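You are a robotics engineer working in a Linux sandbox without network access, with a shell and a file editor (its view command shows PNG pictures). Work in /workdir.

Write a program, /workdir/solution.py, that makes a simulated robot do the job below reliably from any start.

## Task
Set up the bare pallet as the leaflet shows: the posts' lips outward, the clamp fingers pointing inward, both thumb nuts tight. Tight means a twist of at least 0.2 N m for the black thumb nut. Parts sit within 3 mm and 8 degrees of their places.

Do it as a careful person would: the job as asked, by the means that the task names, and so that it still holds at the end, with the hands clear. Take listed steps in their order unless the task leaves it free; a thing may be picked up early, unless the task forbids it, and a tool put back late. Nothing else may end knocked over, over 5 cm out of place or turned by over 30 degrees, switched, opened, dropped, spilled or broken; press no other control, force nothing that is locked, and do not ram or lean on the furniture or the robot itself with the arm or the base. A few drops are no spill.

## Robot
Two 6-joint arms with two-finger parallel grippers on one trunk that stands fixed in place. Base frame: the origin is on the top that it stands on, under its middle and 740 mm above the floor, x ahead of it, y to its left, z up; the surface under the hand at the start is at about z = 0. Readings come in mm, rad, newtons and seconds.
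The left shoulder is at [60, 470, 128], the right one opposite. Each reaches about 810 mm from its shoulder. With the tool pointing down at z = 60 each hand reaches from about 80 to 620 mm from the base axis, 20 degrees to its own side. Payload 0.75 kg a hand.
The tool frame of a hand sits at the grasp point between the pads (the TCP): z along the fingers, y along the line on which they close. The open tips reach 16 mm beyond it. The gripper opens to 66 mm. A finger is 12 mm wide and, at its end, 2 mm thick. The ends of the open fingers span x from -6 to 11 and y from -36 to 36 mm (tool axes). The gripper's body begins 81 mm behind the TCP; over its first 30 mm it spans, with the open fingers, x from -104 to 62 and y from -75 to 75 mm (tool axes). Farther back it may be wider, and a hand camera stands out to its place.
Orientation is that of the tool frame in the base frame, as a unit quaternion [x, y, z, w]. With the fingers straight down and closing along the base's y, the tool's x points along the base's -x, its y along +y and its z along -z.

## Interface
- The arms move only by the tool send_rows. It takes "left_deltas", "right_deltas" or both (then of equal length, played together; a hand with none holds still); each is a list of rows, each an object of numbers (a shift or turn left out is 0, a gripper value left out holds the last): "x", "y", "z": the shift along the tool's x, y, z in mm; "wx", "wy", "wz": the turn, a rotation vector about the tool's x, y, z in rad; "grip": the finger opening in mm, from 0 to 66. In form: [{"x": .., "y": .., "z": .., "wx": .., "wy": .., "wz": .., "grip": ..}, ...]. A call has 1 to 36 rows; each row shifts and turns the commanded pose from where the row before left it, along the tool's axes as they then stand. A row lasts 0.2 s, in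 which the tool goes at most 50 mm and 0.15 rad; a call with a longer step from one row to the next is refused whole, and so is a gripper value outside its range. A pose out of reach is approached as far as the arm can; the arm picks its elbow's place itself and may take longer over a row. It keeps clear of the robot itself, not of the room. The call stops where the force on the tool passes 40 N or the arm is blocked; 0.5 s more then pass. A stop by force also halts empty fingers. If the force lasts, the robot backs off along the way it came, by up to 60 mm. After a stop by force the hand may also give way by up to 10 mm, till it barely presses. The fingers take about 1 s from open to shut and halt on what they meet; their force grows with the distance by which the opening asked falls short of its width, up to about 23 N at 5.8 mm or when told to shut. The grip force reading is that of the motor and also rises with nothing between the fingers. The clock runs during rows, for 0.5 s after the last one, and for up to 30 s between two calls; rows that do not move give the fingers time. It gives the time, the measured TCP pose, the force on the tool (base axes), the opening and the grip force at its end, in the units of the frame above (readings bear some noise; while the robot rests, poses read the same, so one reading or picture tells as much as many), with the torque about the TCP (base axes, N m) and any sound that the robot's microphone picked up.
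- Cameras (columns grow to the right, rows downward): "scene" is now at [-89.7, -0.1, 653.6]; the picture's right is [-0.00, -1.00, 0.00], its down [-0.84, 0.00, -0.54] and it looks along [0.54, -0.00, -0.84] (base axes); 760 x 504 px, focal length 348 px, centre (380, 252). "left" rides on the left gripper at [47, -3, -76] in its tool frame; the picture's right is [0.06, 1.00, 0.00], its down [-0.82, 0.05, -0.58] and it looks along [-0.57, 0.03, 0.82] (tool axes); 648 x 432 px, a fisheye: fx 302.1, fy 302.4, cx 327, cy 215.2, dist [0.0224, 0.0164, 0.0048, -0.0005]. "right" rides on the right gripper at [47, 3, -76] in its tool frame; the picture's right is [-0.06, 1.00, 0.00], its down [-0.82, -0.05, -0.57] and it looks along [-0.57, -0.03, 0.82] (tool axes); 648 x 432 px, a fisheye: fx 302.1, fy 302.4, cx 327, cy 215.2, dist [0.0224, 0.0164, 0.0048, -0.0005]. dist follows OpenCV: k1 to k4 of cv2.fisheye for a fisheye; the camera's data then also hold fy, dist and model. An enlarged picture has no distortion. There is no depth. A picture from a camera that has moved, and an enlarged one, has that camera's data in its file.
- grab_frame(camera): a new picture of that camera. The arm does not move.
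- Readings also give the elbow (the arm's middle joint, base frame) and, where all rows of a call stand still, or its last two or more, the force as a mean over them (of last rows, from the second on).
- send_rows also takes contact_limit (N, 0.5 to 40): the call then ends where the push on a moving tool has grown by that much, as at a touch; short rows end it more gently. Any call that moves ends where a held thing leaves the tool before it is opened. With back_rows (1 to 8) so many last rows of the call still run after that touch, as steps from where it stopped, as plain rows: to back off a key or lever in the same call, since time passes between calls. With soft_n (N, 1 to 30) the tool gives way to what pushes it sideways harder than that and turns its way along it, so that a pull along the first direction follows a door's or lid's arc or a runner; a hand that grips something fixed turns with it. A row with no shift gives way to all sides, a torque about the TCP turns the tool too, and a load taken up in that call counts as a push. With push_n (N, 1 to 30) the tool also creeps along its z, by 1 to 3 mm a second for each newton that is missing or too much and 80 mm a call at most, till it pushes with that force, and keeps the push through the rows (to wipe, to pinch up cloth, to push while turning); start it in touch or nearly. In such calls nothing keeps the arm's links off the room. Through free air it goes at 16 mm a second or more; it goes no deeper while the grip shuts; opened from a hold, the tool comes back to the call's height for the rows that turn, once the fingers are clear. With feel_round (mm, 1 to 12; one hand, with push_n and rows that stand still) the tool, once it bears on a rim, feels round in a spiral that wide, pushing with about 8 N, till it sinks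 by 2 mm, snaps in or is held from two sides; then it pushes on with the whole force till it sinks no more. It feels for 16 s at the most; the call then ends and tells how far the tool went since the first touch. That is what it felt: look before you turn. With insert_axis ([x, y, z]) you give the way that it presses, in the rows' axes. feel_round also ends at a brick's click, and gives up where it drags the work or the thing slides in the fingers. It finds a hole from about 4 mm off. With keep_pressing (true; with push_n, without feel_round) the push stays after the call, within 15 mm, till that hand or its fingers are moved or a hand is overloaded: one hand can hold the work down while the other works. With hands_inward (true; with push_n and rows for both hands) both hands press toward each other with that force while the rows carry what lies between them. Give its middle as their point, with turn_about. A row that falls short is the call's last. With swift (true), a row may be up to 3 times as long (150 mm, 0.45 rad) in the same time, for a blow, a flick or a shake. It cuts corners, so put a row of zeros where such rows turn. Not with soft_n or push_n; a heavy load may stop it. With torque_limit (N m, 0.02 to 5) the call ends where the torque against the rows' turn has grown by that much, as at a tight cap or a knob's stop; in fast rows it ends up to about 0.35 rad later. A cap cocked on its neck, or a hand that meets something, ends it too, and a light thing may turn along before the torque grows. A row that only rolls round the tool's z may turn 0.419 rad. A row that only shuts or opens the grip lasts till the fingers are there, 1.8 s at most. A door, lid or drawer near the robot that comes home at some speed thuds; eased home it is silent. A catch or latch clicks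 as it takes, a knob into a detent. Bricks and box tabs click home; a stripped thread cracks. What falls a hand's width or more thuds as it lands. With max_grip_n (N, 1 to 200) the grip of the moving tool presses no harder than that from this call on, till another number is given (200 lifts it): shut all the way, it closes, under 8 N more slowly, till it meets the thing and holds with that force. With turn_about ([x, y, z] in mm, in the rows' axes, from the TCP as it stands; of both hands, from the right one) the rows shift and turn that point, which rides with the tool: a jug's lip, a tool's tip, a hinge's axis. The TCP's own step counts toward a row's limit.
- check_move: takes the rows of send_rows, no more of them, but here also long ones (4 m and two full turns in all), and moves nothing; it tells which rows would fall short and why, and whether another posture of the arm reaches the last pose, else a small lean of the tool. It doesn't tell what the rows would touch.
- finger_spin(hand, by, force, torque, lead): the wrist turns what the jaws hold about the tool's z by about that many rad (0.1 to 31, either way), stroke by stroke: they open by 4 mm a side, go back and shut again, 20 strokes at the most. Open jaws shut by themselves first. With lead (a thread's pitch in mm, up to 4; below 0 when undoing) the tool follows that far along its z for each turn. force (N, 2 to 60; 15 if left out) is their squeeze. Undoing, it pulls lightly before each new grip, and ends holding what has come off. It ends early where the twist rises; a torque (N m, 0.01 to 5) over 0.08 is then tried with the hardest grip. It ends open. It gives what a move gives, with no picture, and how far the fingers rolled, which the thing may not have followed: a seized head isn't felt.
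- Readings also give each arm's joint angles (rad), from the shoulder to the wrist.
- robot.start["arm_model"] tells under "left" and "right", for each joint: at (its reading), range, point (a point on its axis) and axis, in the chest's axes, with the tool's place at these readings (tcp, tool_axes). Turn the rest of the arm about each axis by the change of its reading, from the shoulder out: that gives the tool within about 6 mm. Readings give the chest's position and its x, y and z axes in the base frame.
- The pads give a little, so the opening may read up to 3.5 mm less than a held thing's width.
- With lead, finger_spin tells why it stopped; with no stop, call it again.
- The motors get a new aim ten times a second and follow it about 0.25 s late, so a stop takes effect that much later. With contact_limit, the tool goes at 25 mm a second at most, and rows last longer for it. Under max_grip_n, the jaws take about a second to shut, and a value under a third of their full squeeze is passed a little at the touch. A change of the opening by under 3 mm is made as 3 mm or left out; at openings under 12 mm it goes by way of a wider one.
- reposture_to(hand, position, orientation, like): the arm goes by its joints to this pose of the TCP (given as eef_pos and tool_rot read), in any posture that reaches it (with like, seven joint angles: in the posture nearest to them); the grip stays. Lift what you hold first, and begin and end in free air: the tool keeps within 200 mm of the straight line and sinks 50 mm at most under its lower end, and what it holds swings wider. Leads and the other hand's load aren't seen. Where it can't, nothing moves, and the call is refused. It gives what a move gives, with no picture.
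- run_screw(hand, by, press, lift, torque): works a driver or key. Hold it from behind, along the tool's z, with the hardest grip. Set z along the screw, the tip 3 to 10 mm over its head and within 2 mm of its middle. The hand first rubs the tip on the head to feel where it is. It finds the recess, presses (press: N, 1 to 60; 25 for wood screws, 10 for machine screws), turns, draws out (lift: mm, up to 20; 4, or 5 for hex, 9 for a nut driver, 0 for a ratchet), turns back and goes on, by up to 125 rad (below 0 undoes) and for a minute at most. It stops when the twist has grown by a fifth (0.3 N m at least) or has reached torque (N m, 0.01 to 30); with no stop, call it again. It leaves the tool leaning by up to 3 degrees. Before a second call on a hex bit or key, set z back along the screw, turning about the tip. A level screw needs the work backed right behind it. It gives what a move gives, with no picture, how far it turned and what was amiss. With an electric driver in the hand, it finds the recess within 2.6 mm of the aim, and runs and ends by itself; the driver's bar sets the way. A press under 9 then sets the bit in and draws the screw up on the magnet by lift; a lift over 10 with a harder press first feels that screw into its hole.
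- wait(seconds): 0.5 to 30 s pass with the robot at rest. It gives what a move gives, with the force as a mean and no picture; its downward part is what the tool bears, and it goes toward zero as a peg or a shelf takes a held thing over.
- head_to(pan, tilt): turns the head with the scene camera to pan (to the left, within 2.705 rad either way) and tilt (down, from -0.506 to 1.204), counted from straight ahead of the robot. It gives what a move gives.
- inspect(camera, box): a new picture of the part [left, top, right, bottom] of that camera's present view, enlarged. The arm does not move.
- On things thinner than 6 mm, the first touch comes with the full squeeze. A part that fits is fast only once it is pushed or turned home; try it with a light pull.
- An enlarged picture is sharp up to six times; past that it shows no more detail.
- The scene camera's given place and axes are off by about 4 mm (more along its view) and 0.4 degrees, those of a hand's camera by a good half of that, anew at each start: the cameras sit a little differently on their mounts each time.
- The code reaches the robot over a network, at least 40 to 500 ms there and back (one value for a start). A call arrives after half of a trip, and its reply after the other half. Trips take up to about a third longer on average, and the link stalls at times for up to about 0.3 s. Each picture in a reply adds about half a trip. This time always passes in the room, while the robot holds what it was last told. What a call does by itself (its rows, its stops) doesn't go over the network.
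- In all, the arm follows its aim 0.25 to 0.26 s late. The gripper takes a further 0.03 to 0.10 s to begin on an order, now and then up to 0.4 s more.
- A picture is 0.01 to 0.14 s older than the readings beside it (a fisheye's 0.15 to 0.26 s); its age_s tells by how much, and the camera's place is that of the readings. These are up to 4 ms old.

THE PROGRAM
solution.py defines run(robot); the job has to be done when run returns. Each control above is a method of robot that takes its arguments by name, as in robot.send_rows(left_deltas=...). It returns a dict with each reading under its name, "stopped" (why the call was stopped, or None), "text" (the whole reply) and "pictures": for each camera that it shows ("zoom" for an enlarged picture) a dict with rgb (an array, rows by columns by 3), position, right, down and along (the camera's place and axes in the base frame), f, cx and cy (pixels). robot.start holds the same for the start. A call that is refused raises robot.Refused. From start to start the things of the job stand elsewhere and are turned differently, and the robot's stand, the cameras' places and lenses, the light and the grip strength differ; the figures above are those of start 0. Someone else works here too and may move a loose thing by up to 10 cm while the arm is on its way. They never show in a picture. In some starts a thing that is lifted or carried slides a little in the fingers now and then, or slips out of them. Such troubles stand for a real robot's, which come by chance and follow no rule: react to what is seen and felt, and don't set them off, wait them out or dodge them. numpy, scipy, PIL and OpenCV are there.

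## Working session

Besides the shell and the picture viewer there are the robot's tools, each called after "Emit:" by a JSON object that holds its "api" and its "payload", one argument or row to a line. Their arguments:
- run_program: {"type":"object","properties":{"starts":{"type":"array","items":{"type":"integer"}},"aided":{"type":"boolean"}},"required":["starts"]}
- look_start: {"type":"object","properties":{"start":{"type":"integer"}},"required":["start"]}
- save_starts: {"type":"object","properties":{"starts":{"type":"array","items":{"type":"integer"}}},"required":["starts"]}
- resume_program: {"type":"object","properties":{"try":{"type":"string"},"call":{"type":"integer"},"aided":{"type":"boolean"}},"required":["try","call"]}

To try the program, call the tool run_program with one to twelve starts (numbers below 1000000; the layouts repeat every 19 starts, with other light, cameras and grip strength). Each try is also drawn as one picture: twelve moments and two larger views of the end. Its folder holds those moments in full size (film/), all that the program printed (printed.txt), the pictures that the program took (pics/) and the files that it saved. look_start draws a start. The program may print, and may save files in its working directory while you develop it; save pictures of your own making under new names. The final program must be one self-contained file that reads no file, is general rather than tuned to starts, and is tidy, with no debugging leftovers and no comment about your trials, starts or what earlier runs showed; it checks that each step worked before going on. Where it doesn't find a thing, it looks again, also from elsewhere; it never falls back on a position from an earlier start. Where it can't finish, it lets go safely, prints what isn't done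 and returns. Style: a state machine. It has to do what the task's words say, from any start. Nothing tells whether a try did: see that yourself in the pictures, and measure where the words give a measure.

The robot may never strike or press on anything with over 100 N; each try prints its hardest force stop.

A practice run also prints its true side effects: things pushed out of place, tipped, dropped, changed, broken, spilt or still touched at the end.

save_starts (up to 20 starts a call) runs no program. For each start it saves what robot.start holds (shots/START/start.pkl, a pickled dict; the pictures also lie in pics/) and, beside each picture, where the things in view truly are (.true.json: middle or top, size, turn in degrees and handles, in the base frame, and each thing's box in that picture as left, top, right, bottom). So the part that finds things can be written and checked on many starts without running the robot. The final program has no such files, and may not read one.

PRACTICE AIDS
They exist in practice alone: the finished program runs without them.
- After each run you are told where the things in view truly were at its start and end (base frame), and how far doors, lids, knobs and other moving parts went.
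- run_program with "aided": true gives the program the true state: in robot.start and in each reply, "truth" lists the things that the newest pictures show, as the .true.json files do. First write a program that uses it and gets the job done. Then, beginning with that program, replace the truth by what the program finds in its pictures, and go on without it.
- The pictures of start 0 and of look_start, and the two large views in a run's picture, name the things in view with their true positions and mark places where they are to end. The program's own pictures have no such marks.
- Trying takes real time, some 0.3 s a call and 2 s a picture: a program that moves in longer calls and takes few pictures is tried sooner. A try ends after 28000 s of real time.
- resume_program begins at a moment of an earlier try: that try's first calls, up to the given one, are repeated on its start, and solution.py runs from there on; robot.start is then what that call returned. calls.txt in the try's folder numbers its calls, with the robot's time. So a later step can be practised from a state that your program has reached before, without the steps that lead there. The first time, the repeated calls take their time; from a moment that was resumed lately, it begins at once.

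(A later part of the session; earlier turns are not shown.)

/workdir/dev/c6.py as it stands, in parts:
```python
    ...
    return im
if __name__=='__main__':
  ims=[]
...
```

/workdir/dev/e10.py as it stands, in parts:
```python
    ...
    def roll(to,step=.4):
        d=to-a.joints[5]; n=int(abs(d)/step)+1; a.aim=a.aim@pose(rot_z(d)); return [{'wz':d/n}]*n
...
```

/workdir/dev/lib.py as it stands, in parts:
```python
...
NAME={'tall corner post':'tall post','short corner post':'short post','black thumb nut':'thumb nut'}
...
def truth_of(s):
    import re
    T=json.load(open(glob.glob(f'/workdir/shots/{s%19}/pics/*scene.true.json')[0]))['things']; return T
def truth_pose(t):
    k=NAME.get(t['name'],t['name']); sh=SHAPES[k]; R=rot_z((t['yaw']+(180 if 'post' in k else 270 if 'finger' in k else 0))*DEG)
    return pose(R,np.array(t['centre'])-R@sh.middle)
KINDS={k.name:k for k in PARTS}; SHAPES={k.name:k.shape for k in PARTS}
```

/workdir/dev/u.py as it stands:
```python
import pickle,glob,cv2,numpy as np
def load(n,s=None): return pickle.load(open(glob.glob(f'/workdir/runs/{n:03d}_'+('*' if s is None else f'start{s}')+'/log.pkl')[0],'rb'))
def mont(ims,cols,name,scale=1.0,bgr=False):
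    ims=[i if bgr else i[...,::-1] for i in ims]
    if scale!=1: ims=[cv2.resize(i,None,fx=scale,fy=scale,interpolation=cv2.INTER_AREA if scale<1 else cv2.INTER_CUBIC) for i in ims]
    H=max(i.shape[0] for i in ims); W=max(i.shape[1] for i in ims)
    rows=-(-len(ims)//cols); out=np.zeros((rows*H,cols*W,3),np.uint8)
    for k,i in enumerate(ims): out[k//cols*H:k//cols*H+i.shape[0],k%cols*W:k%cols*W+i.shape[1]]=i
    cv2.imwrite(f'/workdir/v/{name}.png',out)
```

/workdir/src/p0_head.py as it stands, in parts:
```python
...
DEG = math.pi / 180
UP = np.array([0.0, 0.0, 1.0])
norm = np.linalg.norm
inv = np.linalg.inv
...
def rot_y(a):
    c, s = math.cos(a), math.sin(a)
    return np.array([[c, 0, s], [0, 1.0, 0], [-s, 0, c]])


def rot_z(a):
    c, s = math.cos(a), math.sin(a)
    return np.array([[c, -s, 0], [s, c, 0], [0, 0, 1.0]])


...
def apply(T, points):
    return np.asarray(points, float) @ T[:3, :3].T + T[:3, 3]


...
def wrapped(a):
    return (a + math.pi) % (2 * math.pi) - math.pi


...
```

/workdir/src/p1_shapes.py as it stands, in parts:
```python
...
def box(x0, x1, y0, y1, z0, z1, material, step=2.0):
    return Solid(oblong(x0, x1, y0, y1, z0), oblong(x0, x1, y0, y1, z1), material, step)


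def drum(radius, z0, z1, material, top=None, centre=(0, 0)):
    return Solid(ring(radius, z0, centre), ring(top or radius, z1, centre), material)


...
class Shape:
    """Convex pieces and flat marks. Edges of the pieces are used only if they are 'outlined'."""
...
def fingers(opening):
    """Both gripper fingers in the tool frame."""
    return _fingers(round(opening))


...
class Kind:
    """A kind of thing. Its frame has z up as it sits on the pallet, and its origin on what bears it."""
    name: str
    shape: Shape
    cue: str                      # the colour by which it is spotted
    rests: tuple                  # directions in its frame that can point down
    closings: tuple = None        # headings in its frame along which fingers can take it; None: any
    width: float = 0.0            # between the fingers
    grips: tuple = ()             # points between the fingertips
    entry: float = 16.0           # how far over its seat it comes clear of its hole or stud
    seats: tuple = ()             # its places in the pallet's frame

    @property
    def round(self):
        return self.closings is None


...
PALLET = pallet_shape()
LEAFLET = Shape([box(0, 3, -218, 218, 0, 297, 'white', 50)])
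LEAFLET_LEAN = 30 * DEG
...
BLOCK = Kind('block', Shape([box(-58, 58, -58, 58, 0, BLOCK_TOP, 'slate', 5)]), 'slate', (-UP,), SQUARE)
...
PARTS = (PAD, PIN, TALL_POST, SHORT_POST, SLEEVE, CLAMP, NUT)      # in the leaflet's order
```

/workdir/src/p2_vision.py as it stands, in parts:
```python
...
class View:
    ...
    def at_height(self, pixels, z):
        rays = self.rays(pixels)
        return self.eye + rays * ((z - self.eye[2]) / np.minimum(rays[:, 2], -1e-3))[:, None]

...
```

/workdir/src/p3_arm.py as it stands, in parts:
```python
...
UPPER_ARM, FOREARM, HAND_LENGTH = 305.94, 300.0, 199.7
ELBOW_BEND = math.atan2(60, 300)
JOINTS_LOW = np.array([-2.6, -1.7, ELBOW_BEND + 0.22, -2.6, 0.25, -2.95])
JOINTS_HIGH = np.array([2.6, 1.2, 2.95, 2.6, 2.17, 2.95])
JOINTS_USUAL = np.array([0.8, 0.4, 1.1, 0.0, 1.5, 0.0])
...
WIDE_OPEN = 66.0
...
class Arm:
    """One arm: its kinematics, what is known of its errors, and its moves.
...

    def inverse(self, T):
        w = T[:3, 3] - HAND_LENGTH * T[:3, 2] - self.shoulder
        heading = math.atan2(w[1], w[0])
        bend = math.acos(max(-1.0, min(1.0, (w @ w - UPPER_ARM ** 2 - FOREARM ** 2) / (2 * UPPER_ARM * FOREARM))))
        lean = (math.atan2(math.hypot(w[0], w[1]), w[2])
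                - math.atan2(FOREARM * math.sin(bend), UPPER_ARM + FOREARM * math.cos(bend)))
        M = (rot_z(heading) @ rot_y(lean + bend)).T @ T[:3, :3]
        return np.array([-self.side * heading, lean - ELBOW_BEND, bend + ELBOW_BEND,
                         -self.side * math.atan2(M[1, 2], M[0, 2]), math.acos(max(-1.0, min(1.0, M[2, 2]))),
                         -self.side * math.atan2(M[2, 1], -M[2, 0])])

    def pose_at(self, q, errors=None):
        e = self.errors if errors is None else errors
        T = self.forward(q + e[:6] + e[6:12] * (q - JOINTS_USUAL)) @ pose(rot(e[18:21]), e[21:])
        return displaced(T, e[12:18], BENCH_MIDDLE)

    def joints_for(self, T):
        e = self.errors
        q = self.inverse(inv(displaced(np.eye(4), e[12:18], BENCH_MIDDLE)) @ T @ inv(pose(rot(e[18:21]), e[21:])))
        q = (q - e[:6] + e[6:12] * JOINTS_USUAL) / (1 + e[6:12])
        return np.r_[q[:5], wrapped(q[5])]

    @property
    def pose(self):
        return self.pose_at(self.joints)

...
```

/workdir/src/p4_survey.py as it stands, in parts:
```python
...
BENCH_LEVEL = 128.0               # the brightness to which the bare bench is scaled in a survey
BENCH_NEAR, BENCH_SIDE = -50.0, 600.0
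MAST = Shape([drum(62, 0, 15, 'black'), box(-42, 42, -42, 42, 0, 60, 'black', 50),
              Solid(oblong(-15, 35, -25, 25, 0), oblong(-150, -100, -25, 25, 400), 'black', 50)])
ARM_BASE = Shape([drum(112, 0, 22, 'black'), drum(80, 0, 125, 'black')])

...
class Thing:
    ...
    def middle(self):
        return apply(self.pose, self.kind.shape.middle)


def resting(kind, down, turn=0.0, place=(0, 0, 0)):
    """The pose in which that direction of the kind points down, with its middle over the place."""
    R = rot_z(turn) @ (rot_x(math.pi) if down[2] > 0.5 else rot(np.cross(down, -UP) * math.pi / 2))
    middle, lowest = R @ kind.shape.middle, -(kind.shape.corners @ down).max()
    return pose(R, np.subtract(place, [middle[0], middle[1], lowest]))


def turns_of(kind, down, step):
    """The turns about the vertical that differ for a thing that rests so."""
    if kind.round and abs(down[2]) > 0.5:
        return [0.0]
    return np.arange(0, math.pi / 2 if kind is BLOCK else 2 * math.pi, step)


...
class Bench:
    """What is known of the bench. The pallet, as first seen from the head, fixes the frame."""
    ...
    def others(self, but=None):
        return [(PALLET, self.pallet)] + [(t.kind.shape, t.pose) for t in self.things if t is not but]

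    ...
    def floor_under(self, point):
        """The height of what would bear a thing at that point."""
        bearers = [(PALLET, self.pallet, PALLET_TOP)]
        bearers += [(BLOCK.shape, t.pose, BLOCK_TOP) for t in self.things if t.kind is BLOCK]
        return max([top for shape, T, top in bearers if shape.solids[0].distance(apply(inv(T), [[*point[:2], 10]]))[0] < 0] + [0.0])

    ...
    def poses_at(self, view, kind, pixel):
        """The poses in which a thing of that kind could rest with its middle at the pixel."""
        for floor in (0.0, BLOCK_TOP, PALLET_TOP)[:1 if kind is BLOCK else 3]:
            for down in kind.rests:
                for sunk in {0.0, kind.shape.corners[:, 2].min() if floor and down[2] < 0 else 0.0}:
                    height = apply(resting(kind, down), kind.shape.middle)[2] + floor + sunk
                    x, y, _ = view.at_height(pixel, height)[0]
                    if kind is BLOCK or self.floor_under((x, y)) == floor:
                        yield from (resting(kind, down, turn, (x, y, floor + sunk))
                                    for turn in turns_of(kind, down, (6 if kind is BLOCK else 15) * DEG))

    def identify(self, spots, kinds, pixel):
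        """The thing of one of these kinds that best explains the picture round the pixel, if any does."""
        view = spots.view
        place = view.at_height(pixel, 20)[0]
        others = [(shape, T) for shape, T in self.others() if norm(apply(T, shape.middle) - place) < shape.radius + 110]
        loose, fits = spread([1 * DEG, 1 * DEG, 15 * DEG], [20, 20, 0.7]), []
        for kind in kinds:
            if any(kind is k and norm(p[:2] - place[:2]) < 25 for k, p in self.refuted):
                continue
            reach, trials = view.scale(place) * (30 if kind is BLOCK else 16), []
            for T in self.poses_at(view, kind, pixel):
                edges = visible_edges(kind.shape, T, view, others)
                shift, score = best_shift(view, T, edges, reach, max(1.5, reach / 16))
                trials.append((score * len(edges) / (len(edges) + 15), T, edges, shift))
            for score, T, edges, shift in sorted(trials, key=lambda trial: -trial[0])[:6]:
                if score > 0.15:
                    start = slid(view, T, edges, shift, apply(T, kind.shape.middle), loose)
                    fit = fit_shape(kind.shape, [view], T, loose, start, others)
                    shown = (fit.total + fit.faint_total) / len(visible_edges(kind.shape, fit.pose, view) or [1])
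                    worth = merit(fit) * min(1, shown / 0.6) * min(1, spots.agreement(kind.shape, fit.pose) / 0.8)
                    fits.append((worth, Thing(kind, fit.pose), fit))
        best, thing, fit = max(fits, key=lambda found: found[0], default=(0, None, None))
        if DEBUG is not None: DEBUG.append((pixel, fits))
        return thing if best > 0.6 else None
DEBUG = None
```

```bash
cd /workdir/dev; python3 - <<'E'
p='/workdir/src/p4_survey.py'; s=open(p).read()
s=s.replace("drum(80, 0, 125, 'black')])","drum(80, 0, 125, 'black'), box(-200, 0, -80, 80, 0, 100, 'black', 50)])")
s=s.replace("BENCH_NEAR, BENCH_SIDE = -50.0, 600.0","BENCH_NEAR, BENCH_SIDE = -40.0, 600.0")
s=s.replace("""                for sunk in {0.0, kind.shape.corners[:, 2].min() if floor and down[2] < 0 else 0.0}:
                    height = apply(resting(kind, down), kind.shape.middle)[2] + floor + sunk
                    x, y, _ = view.at_height(pixel, height)[0]
                    if kind is BLOCK or self.floor_under((x, y)) == floor:
                        yield from (resting(kind, down, turn, (x, y, floor + sunk))
                                    for turn in turns_of(kind, down, (6 if kind is BLOCK else 15) * DEG))
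""","""                foot = floor + (kind.shape.corners[:, 2].min() if floor and down[2] < 0 else 0.0)     # a peg is in a hole
                x, y, _ = view.at_height(pixel, apply(resting(kind, down), kind.shape.middle)[2] + foot)[0]
                if kind is BLOCK or self.floor_under((x, y)) == floor:
                    for turn in turns_of(kind, down, (6 if kind is BLOCK else 15) * DEG):
                        yield resting(kind, down, turn, (x, y, foot))
""")
s=s.replace("best > 0.6 else","best > 0.63 else")
open(p,'w').write(s)
p='/workdir/src/p1_shapes.py'; s=open(p).read()
s=s.replace("LEAFLET = Shape([box(0, 3, -218, 218, 0, 297, 'white', 50)])","LEAFLET = Shape([box(0, 3, -218, 218, z, z + 15, 'white', 300) for z in range(0, 300, 15)])")
s=s.replace("closings: tuple = None        # headings in its frame along which fingers can take it; None: any","headings: tuple = None        # in its frame, which a hand that takes it can face; None: any")
s=s.replace("return self.closings is None","return self.headings is None")
open(p,'w').write(s)
p='/workdir/src/p3_arm.py'; s=open(p).read()
a=s.index("    def inverse(self, T):"); b=s.index("    def pose_at(")
s=s[:a]+'''    def inverse(self, T):
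        """The joints for one pose or for a stack of poses. Out of reach, the elbow comes out straight."""
        x, y, z = (T[..., :3, 3] - HAND_LENGTH * T[..., :3, 2] - self.shoulder).T
        heading = np.arctan2(y, x)
        bend = np.arccos(np.clip((x * x + y * y + z * z - UPPER_ARM ** 2 - FOREARM ** 2) / (2 * UPPER_ARM * FOREARM), -1, 1))
        lean = np.arctan2(np.hypot(x, y), z) - np.arctan2(FOREARM * np.sin(bend), UPPER_ARM + FOREARM * np.cos(bend))
        M = Rotation.from_euler('yz', -np.stack([lean + bend, heading], -1)[..., ::1]).as_matrix()
        M = np.swapaxes(Rotation.from_euler('ZY', np.stack([heading, lean + bend], -1)).as_matrix(), -1, -2) @ T[..., :3, :3]
        return np.stack([-self.side * heading, lean - ELBOW_BEND, bend + ELBOW_BEND,
                         -self.side * np.arctan2(M[..., 1, 2], M[..., 0, 2]), np.arccos(np.clip(M[..., 2, 2], -1, 1)),
                         -self.side * np.arctan2(M[..., 2, 1], -M[..., 2, 0])], -1)

'''.replace("        M = Rotation.from_euler('yz', -np.stack([lean + bend, heading], -1)[..., ::1]).as_matrix()\n","")+s[b:]
s=s.replace("        return np.r_[q[:5], wrapped(q[5])]\n","""        q[..., 5] = wrapped(q[..., 5])
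        return q

    def raised(self, T, height):
        \"\"\"The pose (or stack of poses) so much higher, drawn toward the shoulder where that is out of reach.\"\"\"
        T = T.copy()
        T[..., 2, 3] += height
        wrist = T[..., :3, 3] - HAND_LENGTH * T[..., :3, 2] - self.shoulder
        share = np.sqrt(np.maximum(EASY_REACH ** 2 - wrist[..., 2:] ** 2, 0)) / norm(wrist[..., :2], axis=-1, keepdims=True)
        T[..., :2, 3] -= wrist[..., :2] * np.maximum(1 - share, 0)
        return T
""")
s=s.replace("ELBOW_BEND = math.atan2(60, 300)\n","ELBOW_BEND = math.atan2(60, 300)\nEASY_REACH = 595.0                # of the wrist, from the shoulder\n")
open(p,'w').write(s)
E
cat > ../src/p5_plan.py <<'E'
# ------------------------------------------------------------------ choosing grasps and places

MARGINS = (2, 4, 7, 11, 16)       # sideways room that is tested for
ROOM_COST = np.array([np.inf, 9.0, 3.0, 0.0])
TRAVEL_HEIGHT = 130.0             # of the lowest point of hand and load
LOOK_HEIGHT = 22.0                # over the mouth of a hole, from where the pallet is first sighted
STEEPEST = 56 * DEG
STAGE_COST = 8.0
PAD_MIDDLE, TIP = 4.0, 16.0       # of the gripper's pads along the tool's x, and their end along its z


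def grid(*ranges):
    """Points that fill a box; each range is (from, to, count)."""
    return np.stack(np.meshgrid(*(np.linspace(*r) for r in ranges)), -1).reshape(-1, len(ranges))


def finger_points(opening):
    """Points along the long edges and the outer faces of the gripper's fingers."""
    points = []
    for solid in fingers(opening).solids:
        back, front = solid.corners[:4], solid.corners[4:]
        count = 7 if front[0, 2] > 0 else 4
        for share in np.linspace(0, 1, count):
            section = back + share * (front - back)
            points += [section, (section + np.roll(section, 1, 0)) / 2]
    return np.vstack(points)


HAND_BODY = np.vstack([grid((-30, 30, 5), (-76, 76, 11), (-115, -81, 2)), grid((-104, -40, 5), (-30, 30, 5), (-150, -81, 3)),
                       grid((34, 64, 3), (-22, 22, 4), (-110, -66, 3)), grid((-45, 45, 3), (-45, 45, 3), (-250, -170, 3))])


@functools.lru_cache(maxsize=None)
def grasps_of(kind):
    """Hand poses in the kind's frame, and what each costs. Those in one row differ only by a spin of a round part."""
    rows, costs = [], []
    for grip in kind.grips:
        for depth, cost in ((7, 0.0), (3, 3.0)):
            for tilt in np.arange(48) * 7.5 * DEG:
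                hands = [pose(rot_z(heading) @ rot_y(math.pi + tilt), grip) @ pose(None, (-PAD_MIDDLE, 0, depth - TIP))
                         for heading in kind.headings or np.arange(24) * 15 * DEG]
                rows += [hands] if kind.round else [[hand] for hand in hands]
            costs += [cost] * (len(rows) - len(costs))
    return np.array(rows), np.array(costs)


class Relief:
    """The heights of all that stands on the bench, as a map."""
    CELL, CORNER, CELLS = 2.0, np.array([-260.0, -760.0]), (620, 760)

    def __init__(self, bench, but=None):
        items = bench.robot + bench.others(but) + ([(LEAFLET, bench.leaflet)] if bench.leaflet is not None else [])
        heights = np.zeros(self.CELLS, np.float32)
        for corners in sorted((apply(T, s.corners) for shape, T in items for s in shape.solids), key=lambda c: c[:, 2].max()):
            cells = np.rint((corners[:, :2] - self.CORNER)[:, ::-1] / self.CELL * 16).astype(np.int32)
            cv2.fillConvexPoly(heights, cv2.convexHull(cells), float(corners[:, 2].max()), shift=4)
        heights[int((bench.wall - 15 - self.CORNER[0]) / self.CELL):] = 2000
        self.heights = heights
        self.levels = np.array([self.widened(margin) for margin in MARGINS])

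    def widened(self, margin):
        size = 2 * round(margin / self.CELL) + 1
        return cv2.dilate(self.heights, cv2.getStructuringElement(cv2.MORPH_ELLIPSE, (size, size)))

    def cells(self, points):
        cells = np.rint((points[..., :2] - self.CORNER) / self.CELL).astype(int).clip(0, np.subtract(self.CELLS, 1))
        return cells[..., 0], cells[..., 1]

    def room(self, hands, points, above, first):
        """For each hand pose, at how many of three margins from 'first' on its points stay 'above' all."""
        points = points @ np.swapaxes(hands[:, :3, :3], 1, 2) + hands[:, None, :3, 3]
        rows, columns = self.cells(points)
        return (self.levels[first:first + 3, rows, columns] + above < points[..., 2]).all(2).sum(0)

    def hand_room(self, hands, opening):
        return np.minimum(self.room(hands, finger_points(opening), 1.4, 0), self.room(hands, HAND_BODY, 9.0, 2))


def strain(q):
    """What a posture costs: much near the ends of the joints' ranges, and no end beyond them."""
    slack = np.minimum(q - JOINTS_LOW, JOINTS_HIGH - q)
    cost = 3 * (np.maximum(1 - slack / 0.3, 0) ** 2).sum(-1) + 0.5 * q[..., 3] ** 2 + 0.03 * q[..., 5] ** 2
    return np.where((slack > 0).all(-1) & (slack[..., 5] > 0.15), cost, np.inf)


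@dataclass
class Place:
    """Where a part can be put, and what it will still cost to seat it from there."""
    pose: np.ndarray
    seat: np.ndarray = None
    further: float = 0.0


class Planner:
    """Chooses how one loose part gets to a free seat: at once, or by way of a new grip on the bench."""

    def __init__(self, arms, bench, thing, gap):
        self.arms, self.bench, self.thing, self.kind = arms, bench, thing, thing.kind
        self.opening = min(WIDE_OPEN, self.kind.width + 2 * gap)
        self.relief = Relief(bench, but=thing)
        self.grasps, self.grasp_costs = grasps_of(self.kind)
        self.seats = [Place(bench.pallet @ seat, seat) for seat in self.kind.seats
                      if not any(other.seat is seat for other in bench.things)]

    def costs(self, arm, grasps, T, rise, seating=False):
        """What each grasp costs with the part at T, from where it has to rise straight up by so much."""
        hands = (T @ grasps).reshape(-1, 4, 4)
        cost = np.full(len(hands), np.inf)
        keep = np.flatnonzero((-hands[:, 2, 2] > math.cos(STEEPEST)) & (abs(hands[:, 2, 1]) < 0.4))
        for height in (0.0, rise, None):
            if len(keep):
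                above = (arm.raised(hands[keep], TRAVEL_HEIGHT + 40 - hands[keep, 2, 3]) if height is None
                         else hands[keep] + np.outer([0, 0, height, 0], [0, 0, 0, 1]))
                extra = strain(arm.joints_for(above))
                cost[keep] = extra if height == 0 else np.maximum(cost[keep], extra / (1 if height else 3))
                keep = keep[np.isfinite(extra)]
        if len(keep):
            hands = hands[keep]
            cost[keep] += ROOM_COST[self.relief.hand_room(hands, self.opening)]
            cost[keep] += (np.arccos(-hands[:, 2, 2].clip(-1, 1)) / (25 * DEG)) ** 2 + 40 * hands[:, 2, 1] ** 2
            if seating:
                cost[keep] += 4 * np.maximum(1 - self.marks_in_sight(arm, hands, rise) / 20, 0)
        return cost.reshape(grasps.shape[:2])

    def marks_in_sight(self, arm, hands, rise):
        cameras = hands @ arm.mount
        marks = apply(self.bench.pallet, PALLET.marks[::7, :3]) - UP * (rise - LOOK_HEIGHT)
        x, y, z = np.moveaxis((marks - cameras[:, None, :3, 3]) @ cameras[:, :3, :3], 2, 0)
        return ((abs(x) < 1.3 * z) & (abs(y) < 0.75 * z) & (z < 260)).sum(1)

    def place_costs(self, arm, grasps, place):
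        seating = place.seat is not None
        return self.costs(arm, grasps, place.pose, self.kind.entry + LOOK_HEIGHT if seating else 25.0, seating)

    def free_spots(self, count=14):
        """Bare spots on the bench, those first that both arms reach best."""
        spots = grid((100, 620, 27), (-440, 440, 45))
        cells = self.relief.cells(spots)
        crowding = sum(self.relief.widened(radius)[cells] > 0 for radius in (52, 66))
        rank = np.max([norm(spots - arm.shoulder[:2], axis=1) for arm in self.arms], 0) + 40 * crowding
        rank[self.relief.widened(40)[cells] > 0] = np.inf
        chosen = []
        for spot in spots[np.argsort(rank)[:np.isfinite(rank).sum()]]:
            if len(chosen) < count and all(norm(spot - other) > 35 + 3 * len(chosen) for other in chosen):
                chosen.append(spot)
        return chosen

    @functools.cached_property
    def stages(self):
        """Places on the bench for a new grip. The part stands there, unless it is upside down now."""
        seating = [np.min([self.place_costs(arm, self.grasps, seat).min(1) for seat in self.seats], 0) for arm in self.arms]
        stages = []
        for down in self.kind.rests[1:2] if self.thing.pose[2, 2] < -0.5 else self.kind.rests[:1]:
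            for spot in self.free_spots():
                for turn in turns_of(self.kind, down, 30 * DEG):
                    T = resting(self.kind, down, turn, (*spot, 0))
                    further = min((self.costs(arm, self.grasps, T, 30.0).min(1) + rest + self.grasp_costs).min()
                                  for arm, rest in zip(self.arms, seating))
                    stages.append(Place(T, None, STAGE_COST + min(further, 40.0)))
        return sorted(stages, key=lambda place: place.further)

    def best_place(self, arm, grasps, spent):
        """The cheapest (cost, row of grasps, spin, place), given what each row has cost so far."""
        best = (np.inf, 0, 0, None)
        if np.isfinite(spent).any():
            rows = np.flatnonzero(np.isfinite(spent))
            for kind_of_place in ('seats', 'stages'):
                for place in getattr(self, kind_of_place) if best[0] > spent.min() + STAGE_COST else ():
                    if spent.min() + place.further < best[0]:
                        total = self.place_costs(arm, grasps[rows], place) + spent[rows, None] + place.further
                        row, spin = np.unravel_index(total.argmin(), total.shape)
                        best = min(best, (total[row, spin], rows[row], spin, place), key=lambda option: option[0])
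        return best

    def pick(self, shunned):
        """The cheapest (cost, arm, grasp) by which to take the part. Hand poses like shunned ones cost more."""
        options = []
        for arm in self.arms:
            here = self.costs(arm, self.grasps, self.thing.pose, 30.0)
            for other, hand in shunned:
                if other is arm:
                    alike = np.einsum('rsij,ij->rs', (self.thing.pose @ self.grasps)[..., :3, :3], hand[:3, :3])
                    here += 1 + 4 * np.maximum(alike - 2, 0)
            cost, row, _, place = self.best_place(arm, self.grasps, here.min(1) + self.grasp_costs)
            options.append((cost, arm, self.grasps[row, here[row].argmin()], place))
        return min(options, key=lambda option: option[0])

    def put(self, arm, held):
        """The cheapest place for the part as it is held (its pose in the hand's frame), or None."""
        spins = [pose(rot_z(turn)) for turn in (np.arange(24) * 15 * DEG if self.kind.round else [0.0])]
        _, _, spin, place = self.best_place(arm, np.array([[S @ inv(held) for S in spins]]), np.zeros(1))
        return place and Place(place.pose @ spins[spin], place.seat)


E
cat > c7.py <<'E'
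import lib,sys
from lib import *
def fake_arm(name):
    a=Arm.__new__(Arm); a.name=name; a.side=1 if name=='left' else -1; a.shoulder=np.array([60,470*a.side,128.]); a.errors=np.zeros(24)
    a.mount=pose(np.array([[0,1,0],[-.82,0,-.58],[-.58,0,.82]]).T,(47,0,-76)); return a
ARMS=[fake_arm('left'),fake_arm('right')]
def bench_of(s):
    T=truth_of(s); B=Bench([a.shoulder for a in ARMS]); P=[t for t in T if 'pallet' in t['name']]
    c=P[0]['centre'] if P else {3:(290,10),15:(390,-90)}[s]; B.pallet=pose(rot_z(-math.pi/2),(c[0],c[1]+40,32)); B.wall=c[0]+405; B.leaflet=pose(rot_y(30*DEG),(c[0]+175,c[1],0))
    for t in T:
        k=NAME.get(t['name'],t['name'])
        if 'block' in k: B.things.append(Thing(BLOCK,resting(BLOCK,-UP,t['yaw']*DEG,(*t['centre'][:2],0))))
        elif k in KINDS: B.things.append(Thing(KINDS[k],resting(KINDS[k],X,t['yaw']*DEG+(math.pi if 'pad' in k else 0),(*t['centre'][:2],0)) if t['tilt'] else truth_pose(t)))
    return B
def tilt(H): return round(math.degrees(math.acos(min(1,-H[2,2]))))
if __name__=='__main__':
  for s in map(int,sys.argv[1:]):
    B=bench_of(s); out=[]; t0=time.time()
    for k in PARTS:
        for it in range(6):
            loose=[t for t in B.things if t.kind is k and t.seat is None]
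            if not loose: break
            opts=[(P.pick([]),P) for P in (Planner(ARMS,B,t,11) for t in loose)]
            (c,arm,G,pl),P=min(opts,key=lambda o:o[0][0]); th=P.thing
            if not np.isfinite(c): out.append(f'{k.name}:NONE@{th.middle[:2].round()}'); B.things.remove(th); continue
            pl=P.put(arm,inv(G)); out.append(f"{k.name.split()[-1][:3] if 'post' not in k.name else k.name[:2]}:{arm.name[0]}{tilt(th.pose@G)}>{tilt(pl.pose@G)}{'' if pl.seat is not None else 'S'}({c:.0f})"); th.pose,th.seat=pl.pose,pl.seat
    print(s,'%.0fs'%(time.time()-t0),' '.join(out))
E
python3 c7.py $(seq 0 9) > /tmp/a.txt & python3 c7.py $(seq 10 18) > /tmp/b.txt; wait; cat /tmp/a.txt /tmp/b.txt
```

```text
0 8s pad:l0>0(0) pad:l40>53(14) pin:l0>0(0) pin:l15>15(1) ta:l0>0(0) ta:l15>15(1) sh:r0>0(0) sh:r0>0(0) sle:r15>15(1) sle:r30>30(6) fin:l15>15(1) fin:r0>0S(9) fin:l7>7(0) nut:r7>7(1) nut:r30>30(3)
1 14s pad:l0>0(0) pad:l7>7(0) pin:l0>0(0) pin:l15>15(1) ta:l0>0(0) ta:l0>0(0) sh:r15>15(2) sh:l38>38S(20) sh:r0>0(0) sle:r15>15(1) sle:r30>30(6) fin:l0>0(0) fin:r0>0S(9) fin:l7>7(0) nut:r7>7(1) nut:r30>30(3)
2 13s pad:r0>0(0) pad:l0>0(0) pin:l0>0(0) pin:l30>30(4) ta:l0>0(0) ta:l22>22(4) sh:r7>7(3) sh:l0>0S(8) sh:r0>0(0) sle:r0>0(0) sle:r0>0(0) fin:r0>0(0) fin:r0>0(0) nut:r0>0(0) nut:r22>22(2)
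3 4s pad:l0>0(0) pad:l30>30(6) pin:l0>0(0) pin:l8>8(0) ta:l0>0(0) ta:l7>7(1) sh:l0>0(0) sh:l7>7(5) sle:r0>0(0) sle:r15>15(1) fin:r0>0(0) fin:r22>22(2) nut:l0>0(0) nut:r0>0(0)
4 3s pad:l0>0(0) pad:r8>8(0) pin:l0>0(0) pin:l15>15(1) ta:l0>0(0) ta:l0>0(0) sh:l15>15(1) sh:r38>38(5) sle:l0>0(0) sle:r30>30(6) fin:r15>15(2) clamp finger:NONE@[ 630. -155.] nut:l0>0(0) nut:r30>30(3)
5 8s pad:l0>0(0) pad:l8>8(0) pin:l0>0(0) pin:l15>15(1) ta:l0>0(0) ta:l0>0(0) sh:l15>15(4) sh:l22>22S(23) sh:r0>0(0) sle:r15>15(1) sle:r30>30(6) fin:l0>0(0) fin:r0>0S(9) fin:l7>7(0) nut:r7>7(1) nut:r30>30(3)
6 12s pad:l0>0(0) pad:l15>15(1) pin:l0>0(0) pin:l22>22(2) ta:l0>0(0) ta:l8>8(0) sh:r0>0(0) sh:l37>53S(16) sh:r0>0(0) sle:r0>0(0) sle:l22>22(2) fin:r0>0(0) fin:r15>15(1) nut:r0>0(0) nut:r7>7(0)
7 18s pad:l0>0(0) pad:l0>0(0) pin:l0>0(0) pin:l8>8(0) ta:l0>0(0) ta:l0>0(0) sh:l0>0(0) sh:l7>7S(12) sh:r0>0(0) sle:l0>0(0) sle:r22>22(2) fin:r0>0S(8) fin:l0>0(0) fin:r0>0S(8) fin:l0>0(0) nut:r15>15(1) nut:l22>22(8)
8 7s pad:l0>0(0) pad:r0>0(0) pin:l0>0(0) pin:l15>15(1) ta:l0>0(0) ta:l0>0(0) sh:r8>8(0) sh:r0>0(1) sle:l8>8(0) sle:r30>30(6) fin:r15>15(1) fin:r8>8S(9) fin:l7>7(0) nut:r7>7(1) nut:r30>30(3)
9 6s pad:l0>0(0) pad:l8>8(1) pin:l0>0(0) pin:l15>15(1) ta:l0>0(0) ta:l15>15(2) sh:l15>15(1) short post:NONE@[537.  39.] sle:r15>15(1) sle:l22>22(2) fin:l7>7(0) fin:r0>0S(9) fin:l7>7(1) nut:r7>7(1) nut:r30>30(3)
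10 17s pad:l0>0(0) pad:r0>0(0) pin:l0>0(0) pin:l15>15(1) ta:l0>0(0) ta:l38>38S(13) ta:l0>0(0) sh:l15>15S(9) sh:r0>0(0) sh:r30>30S(17) sh:r0>0(0) sle:r15>15(1) sle:r30>30(6) fin:r15>15(1) fin:r8>8S(9) fin:l7>7(1) nut:l0>0(0) nut:r30>30(3)
11 12s pad:l0>0(0) pad:r0>0(0) pin:l0>0(0) pin:l22>22(2) ta:l0>0(0) ta:l8>8(0) sh:r22>22(7) sh:l0>0S(8) sh:r0>0(0) sle:r0>0(0) sle:r7>7(0) fin:r0>0(0) fin:r22>22(5) nut:r0>0(0) nut:r7>7(3)
12 10s pad:l0>0(0) pad:l15>15(1) pin:l0>0(0) pin:l15>15(1) ta:l0>0(0) ta:l0>0(0) sh:r0>0(0) sh:l7>7S(9) sh:r0>0(0) sle:r15>15(1) sle:r30>30(6) fin:l0>0(0) fin:l22>22(2) nut:r7>7(1) nut:r30>30(3)
13 8s pad:l0>0(0) pad:l8>8(0) pin:l0>0(0) pin:l15>15(1) ta:l0>0(0) ta:l0>0(0) sh:l15>15(1) sh:l38>38S(16) sh:r0>0(0) sle:l0>0(0) sle:l38>38(5) fin:r15>15(1) fin:r0>0S(9) fin:l7>7(0) nut:r7>7(1) nut:r30>30(3)
14 12s pad:l0>0(0) pad:l8>8(0) pin:l0>0(0) pin:l15>15(1) ta:l0>0(0) ta:l15>15(5) sh:l15>15(1) sh:l0>0S(8) sh:r0>0(0) sle:r15>15(1) sle:r30>30(6) fin:l0>0(0) fin:r0>0S(8) fin:l7>7(0) nut:r7>7(1) nut:r30>30(3)
15 9s pad:r0>0(0) pad:l0>0(0) pin:l0>0(0) pin:l0>0S(8) pin:r0>0(0) ta:l0>0(0) ta:l0>0(0) sh:r0>0(0) sh:r15>15(8) sle:r0>0(0) sle:r7>7(1) fin:r0>0(0) fin:r7>7(1) nut:r0>0(0) nut:r7>7(0)
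16 7s pad:l0>0(0) pad:l0>0(0) pin:l0>0(0) pin:l8>8(0) ta:l0>0(0) ta:l7>7(1) sh:r0>0(0) sh:l15>15(4) sle:r8>8(0) sle:r22>22(4) fin:r8>8(0) fin:r30>30(3) nut:r8>8(0) nut:r22>22(2)
17 8s pad:l0>0(0) pad:l0>0(0) pin:l0>0(0) pin:l8>8(0) ta:l0>0(0) ta:l8>8(1) sh:l0>0(0) sh:l15>15(1) sle:r22>22(2) sle:r30>30(7) fin:l0>0(0) fin:r0>0S(8) fin:l0>0(0) nut:l0>0(0) nut:r30>30(3)
18 7s pad:l0>0(0) pad:r8>8(0) pin:l0>0(0) pin:l30>30(3) ta:l0>0(0) ta:l22>22(4) sh:r8>8(0) sh:l15>15S(9) sh:r0>0(0) sle:r0>0(0) sle:l22>22(2) fin:r0>0(0) fin:r22>22(2) nut:r0>0(0) nut:r30>30(3)
```

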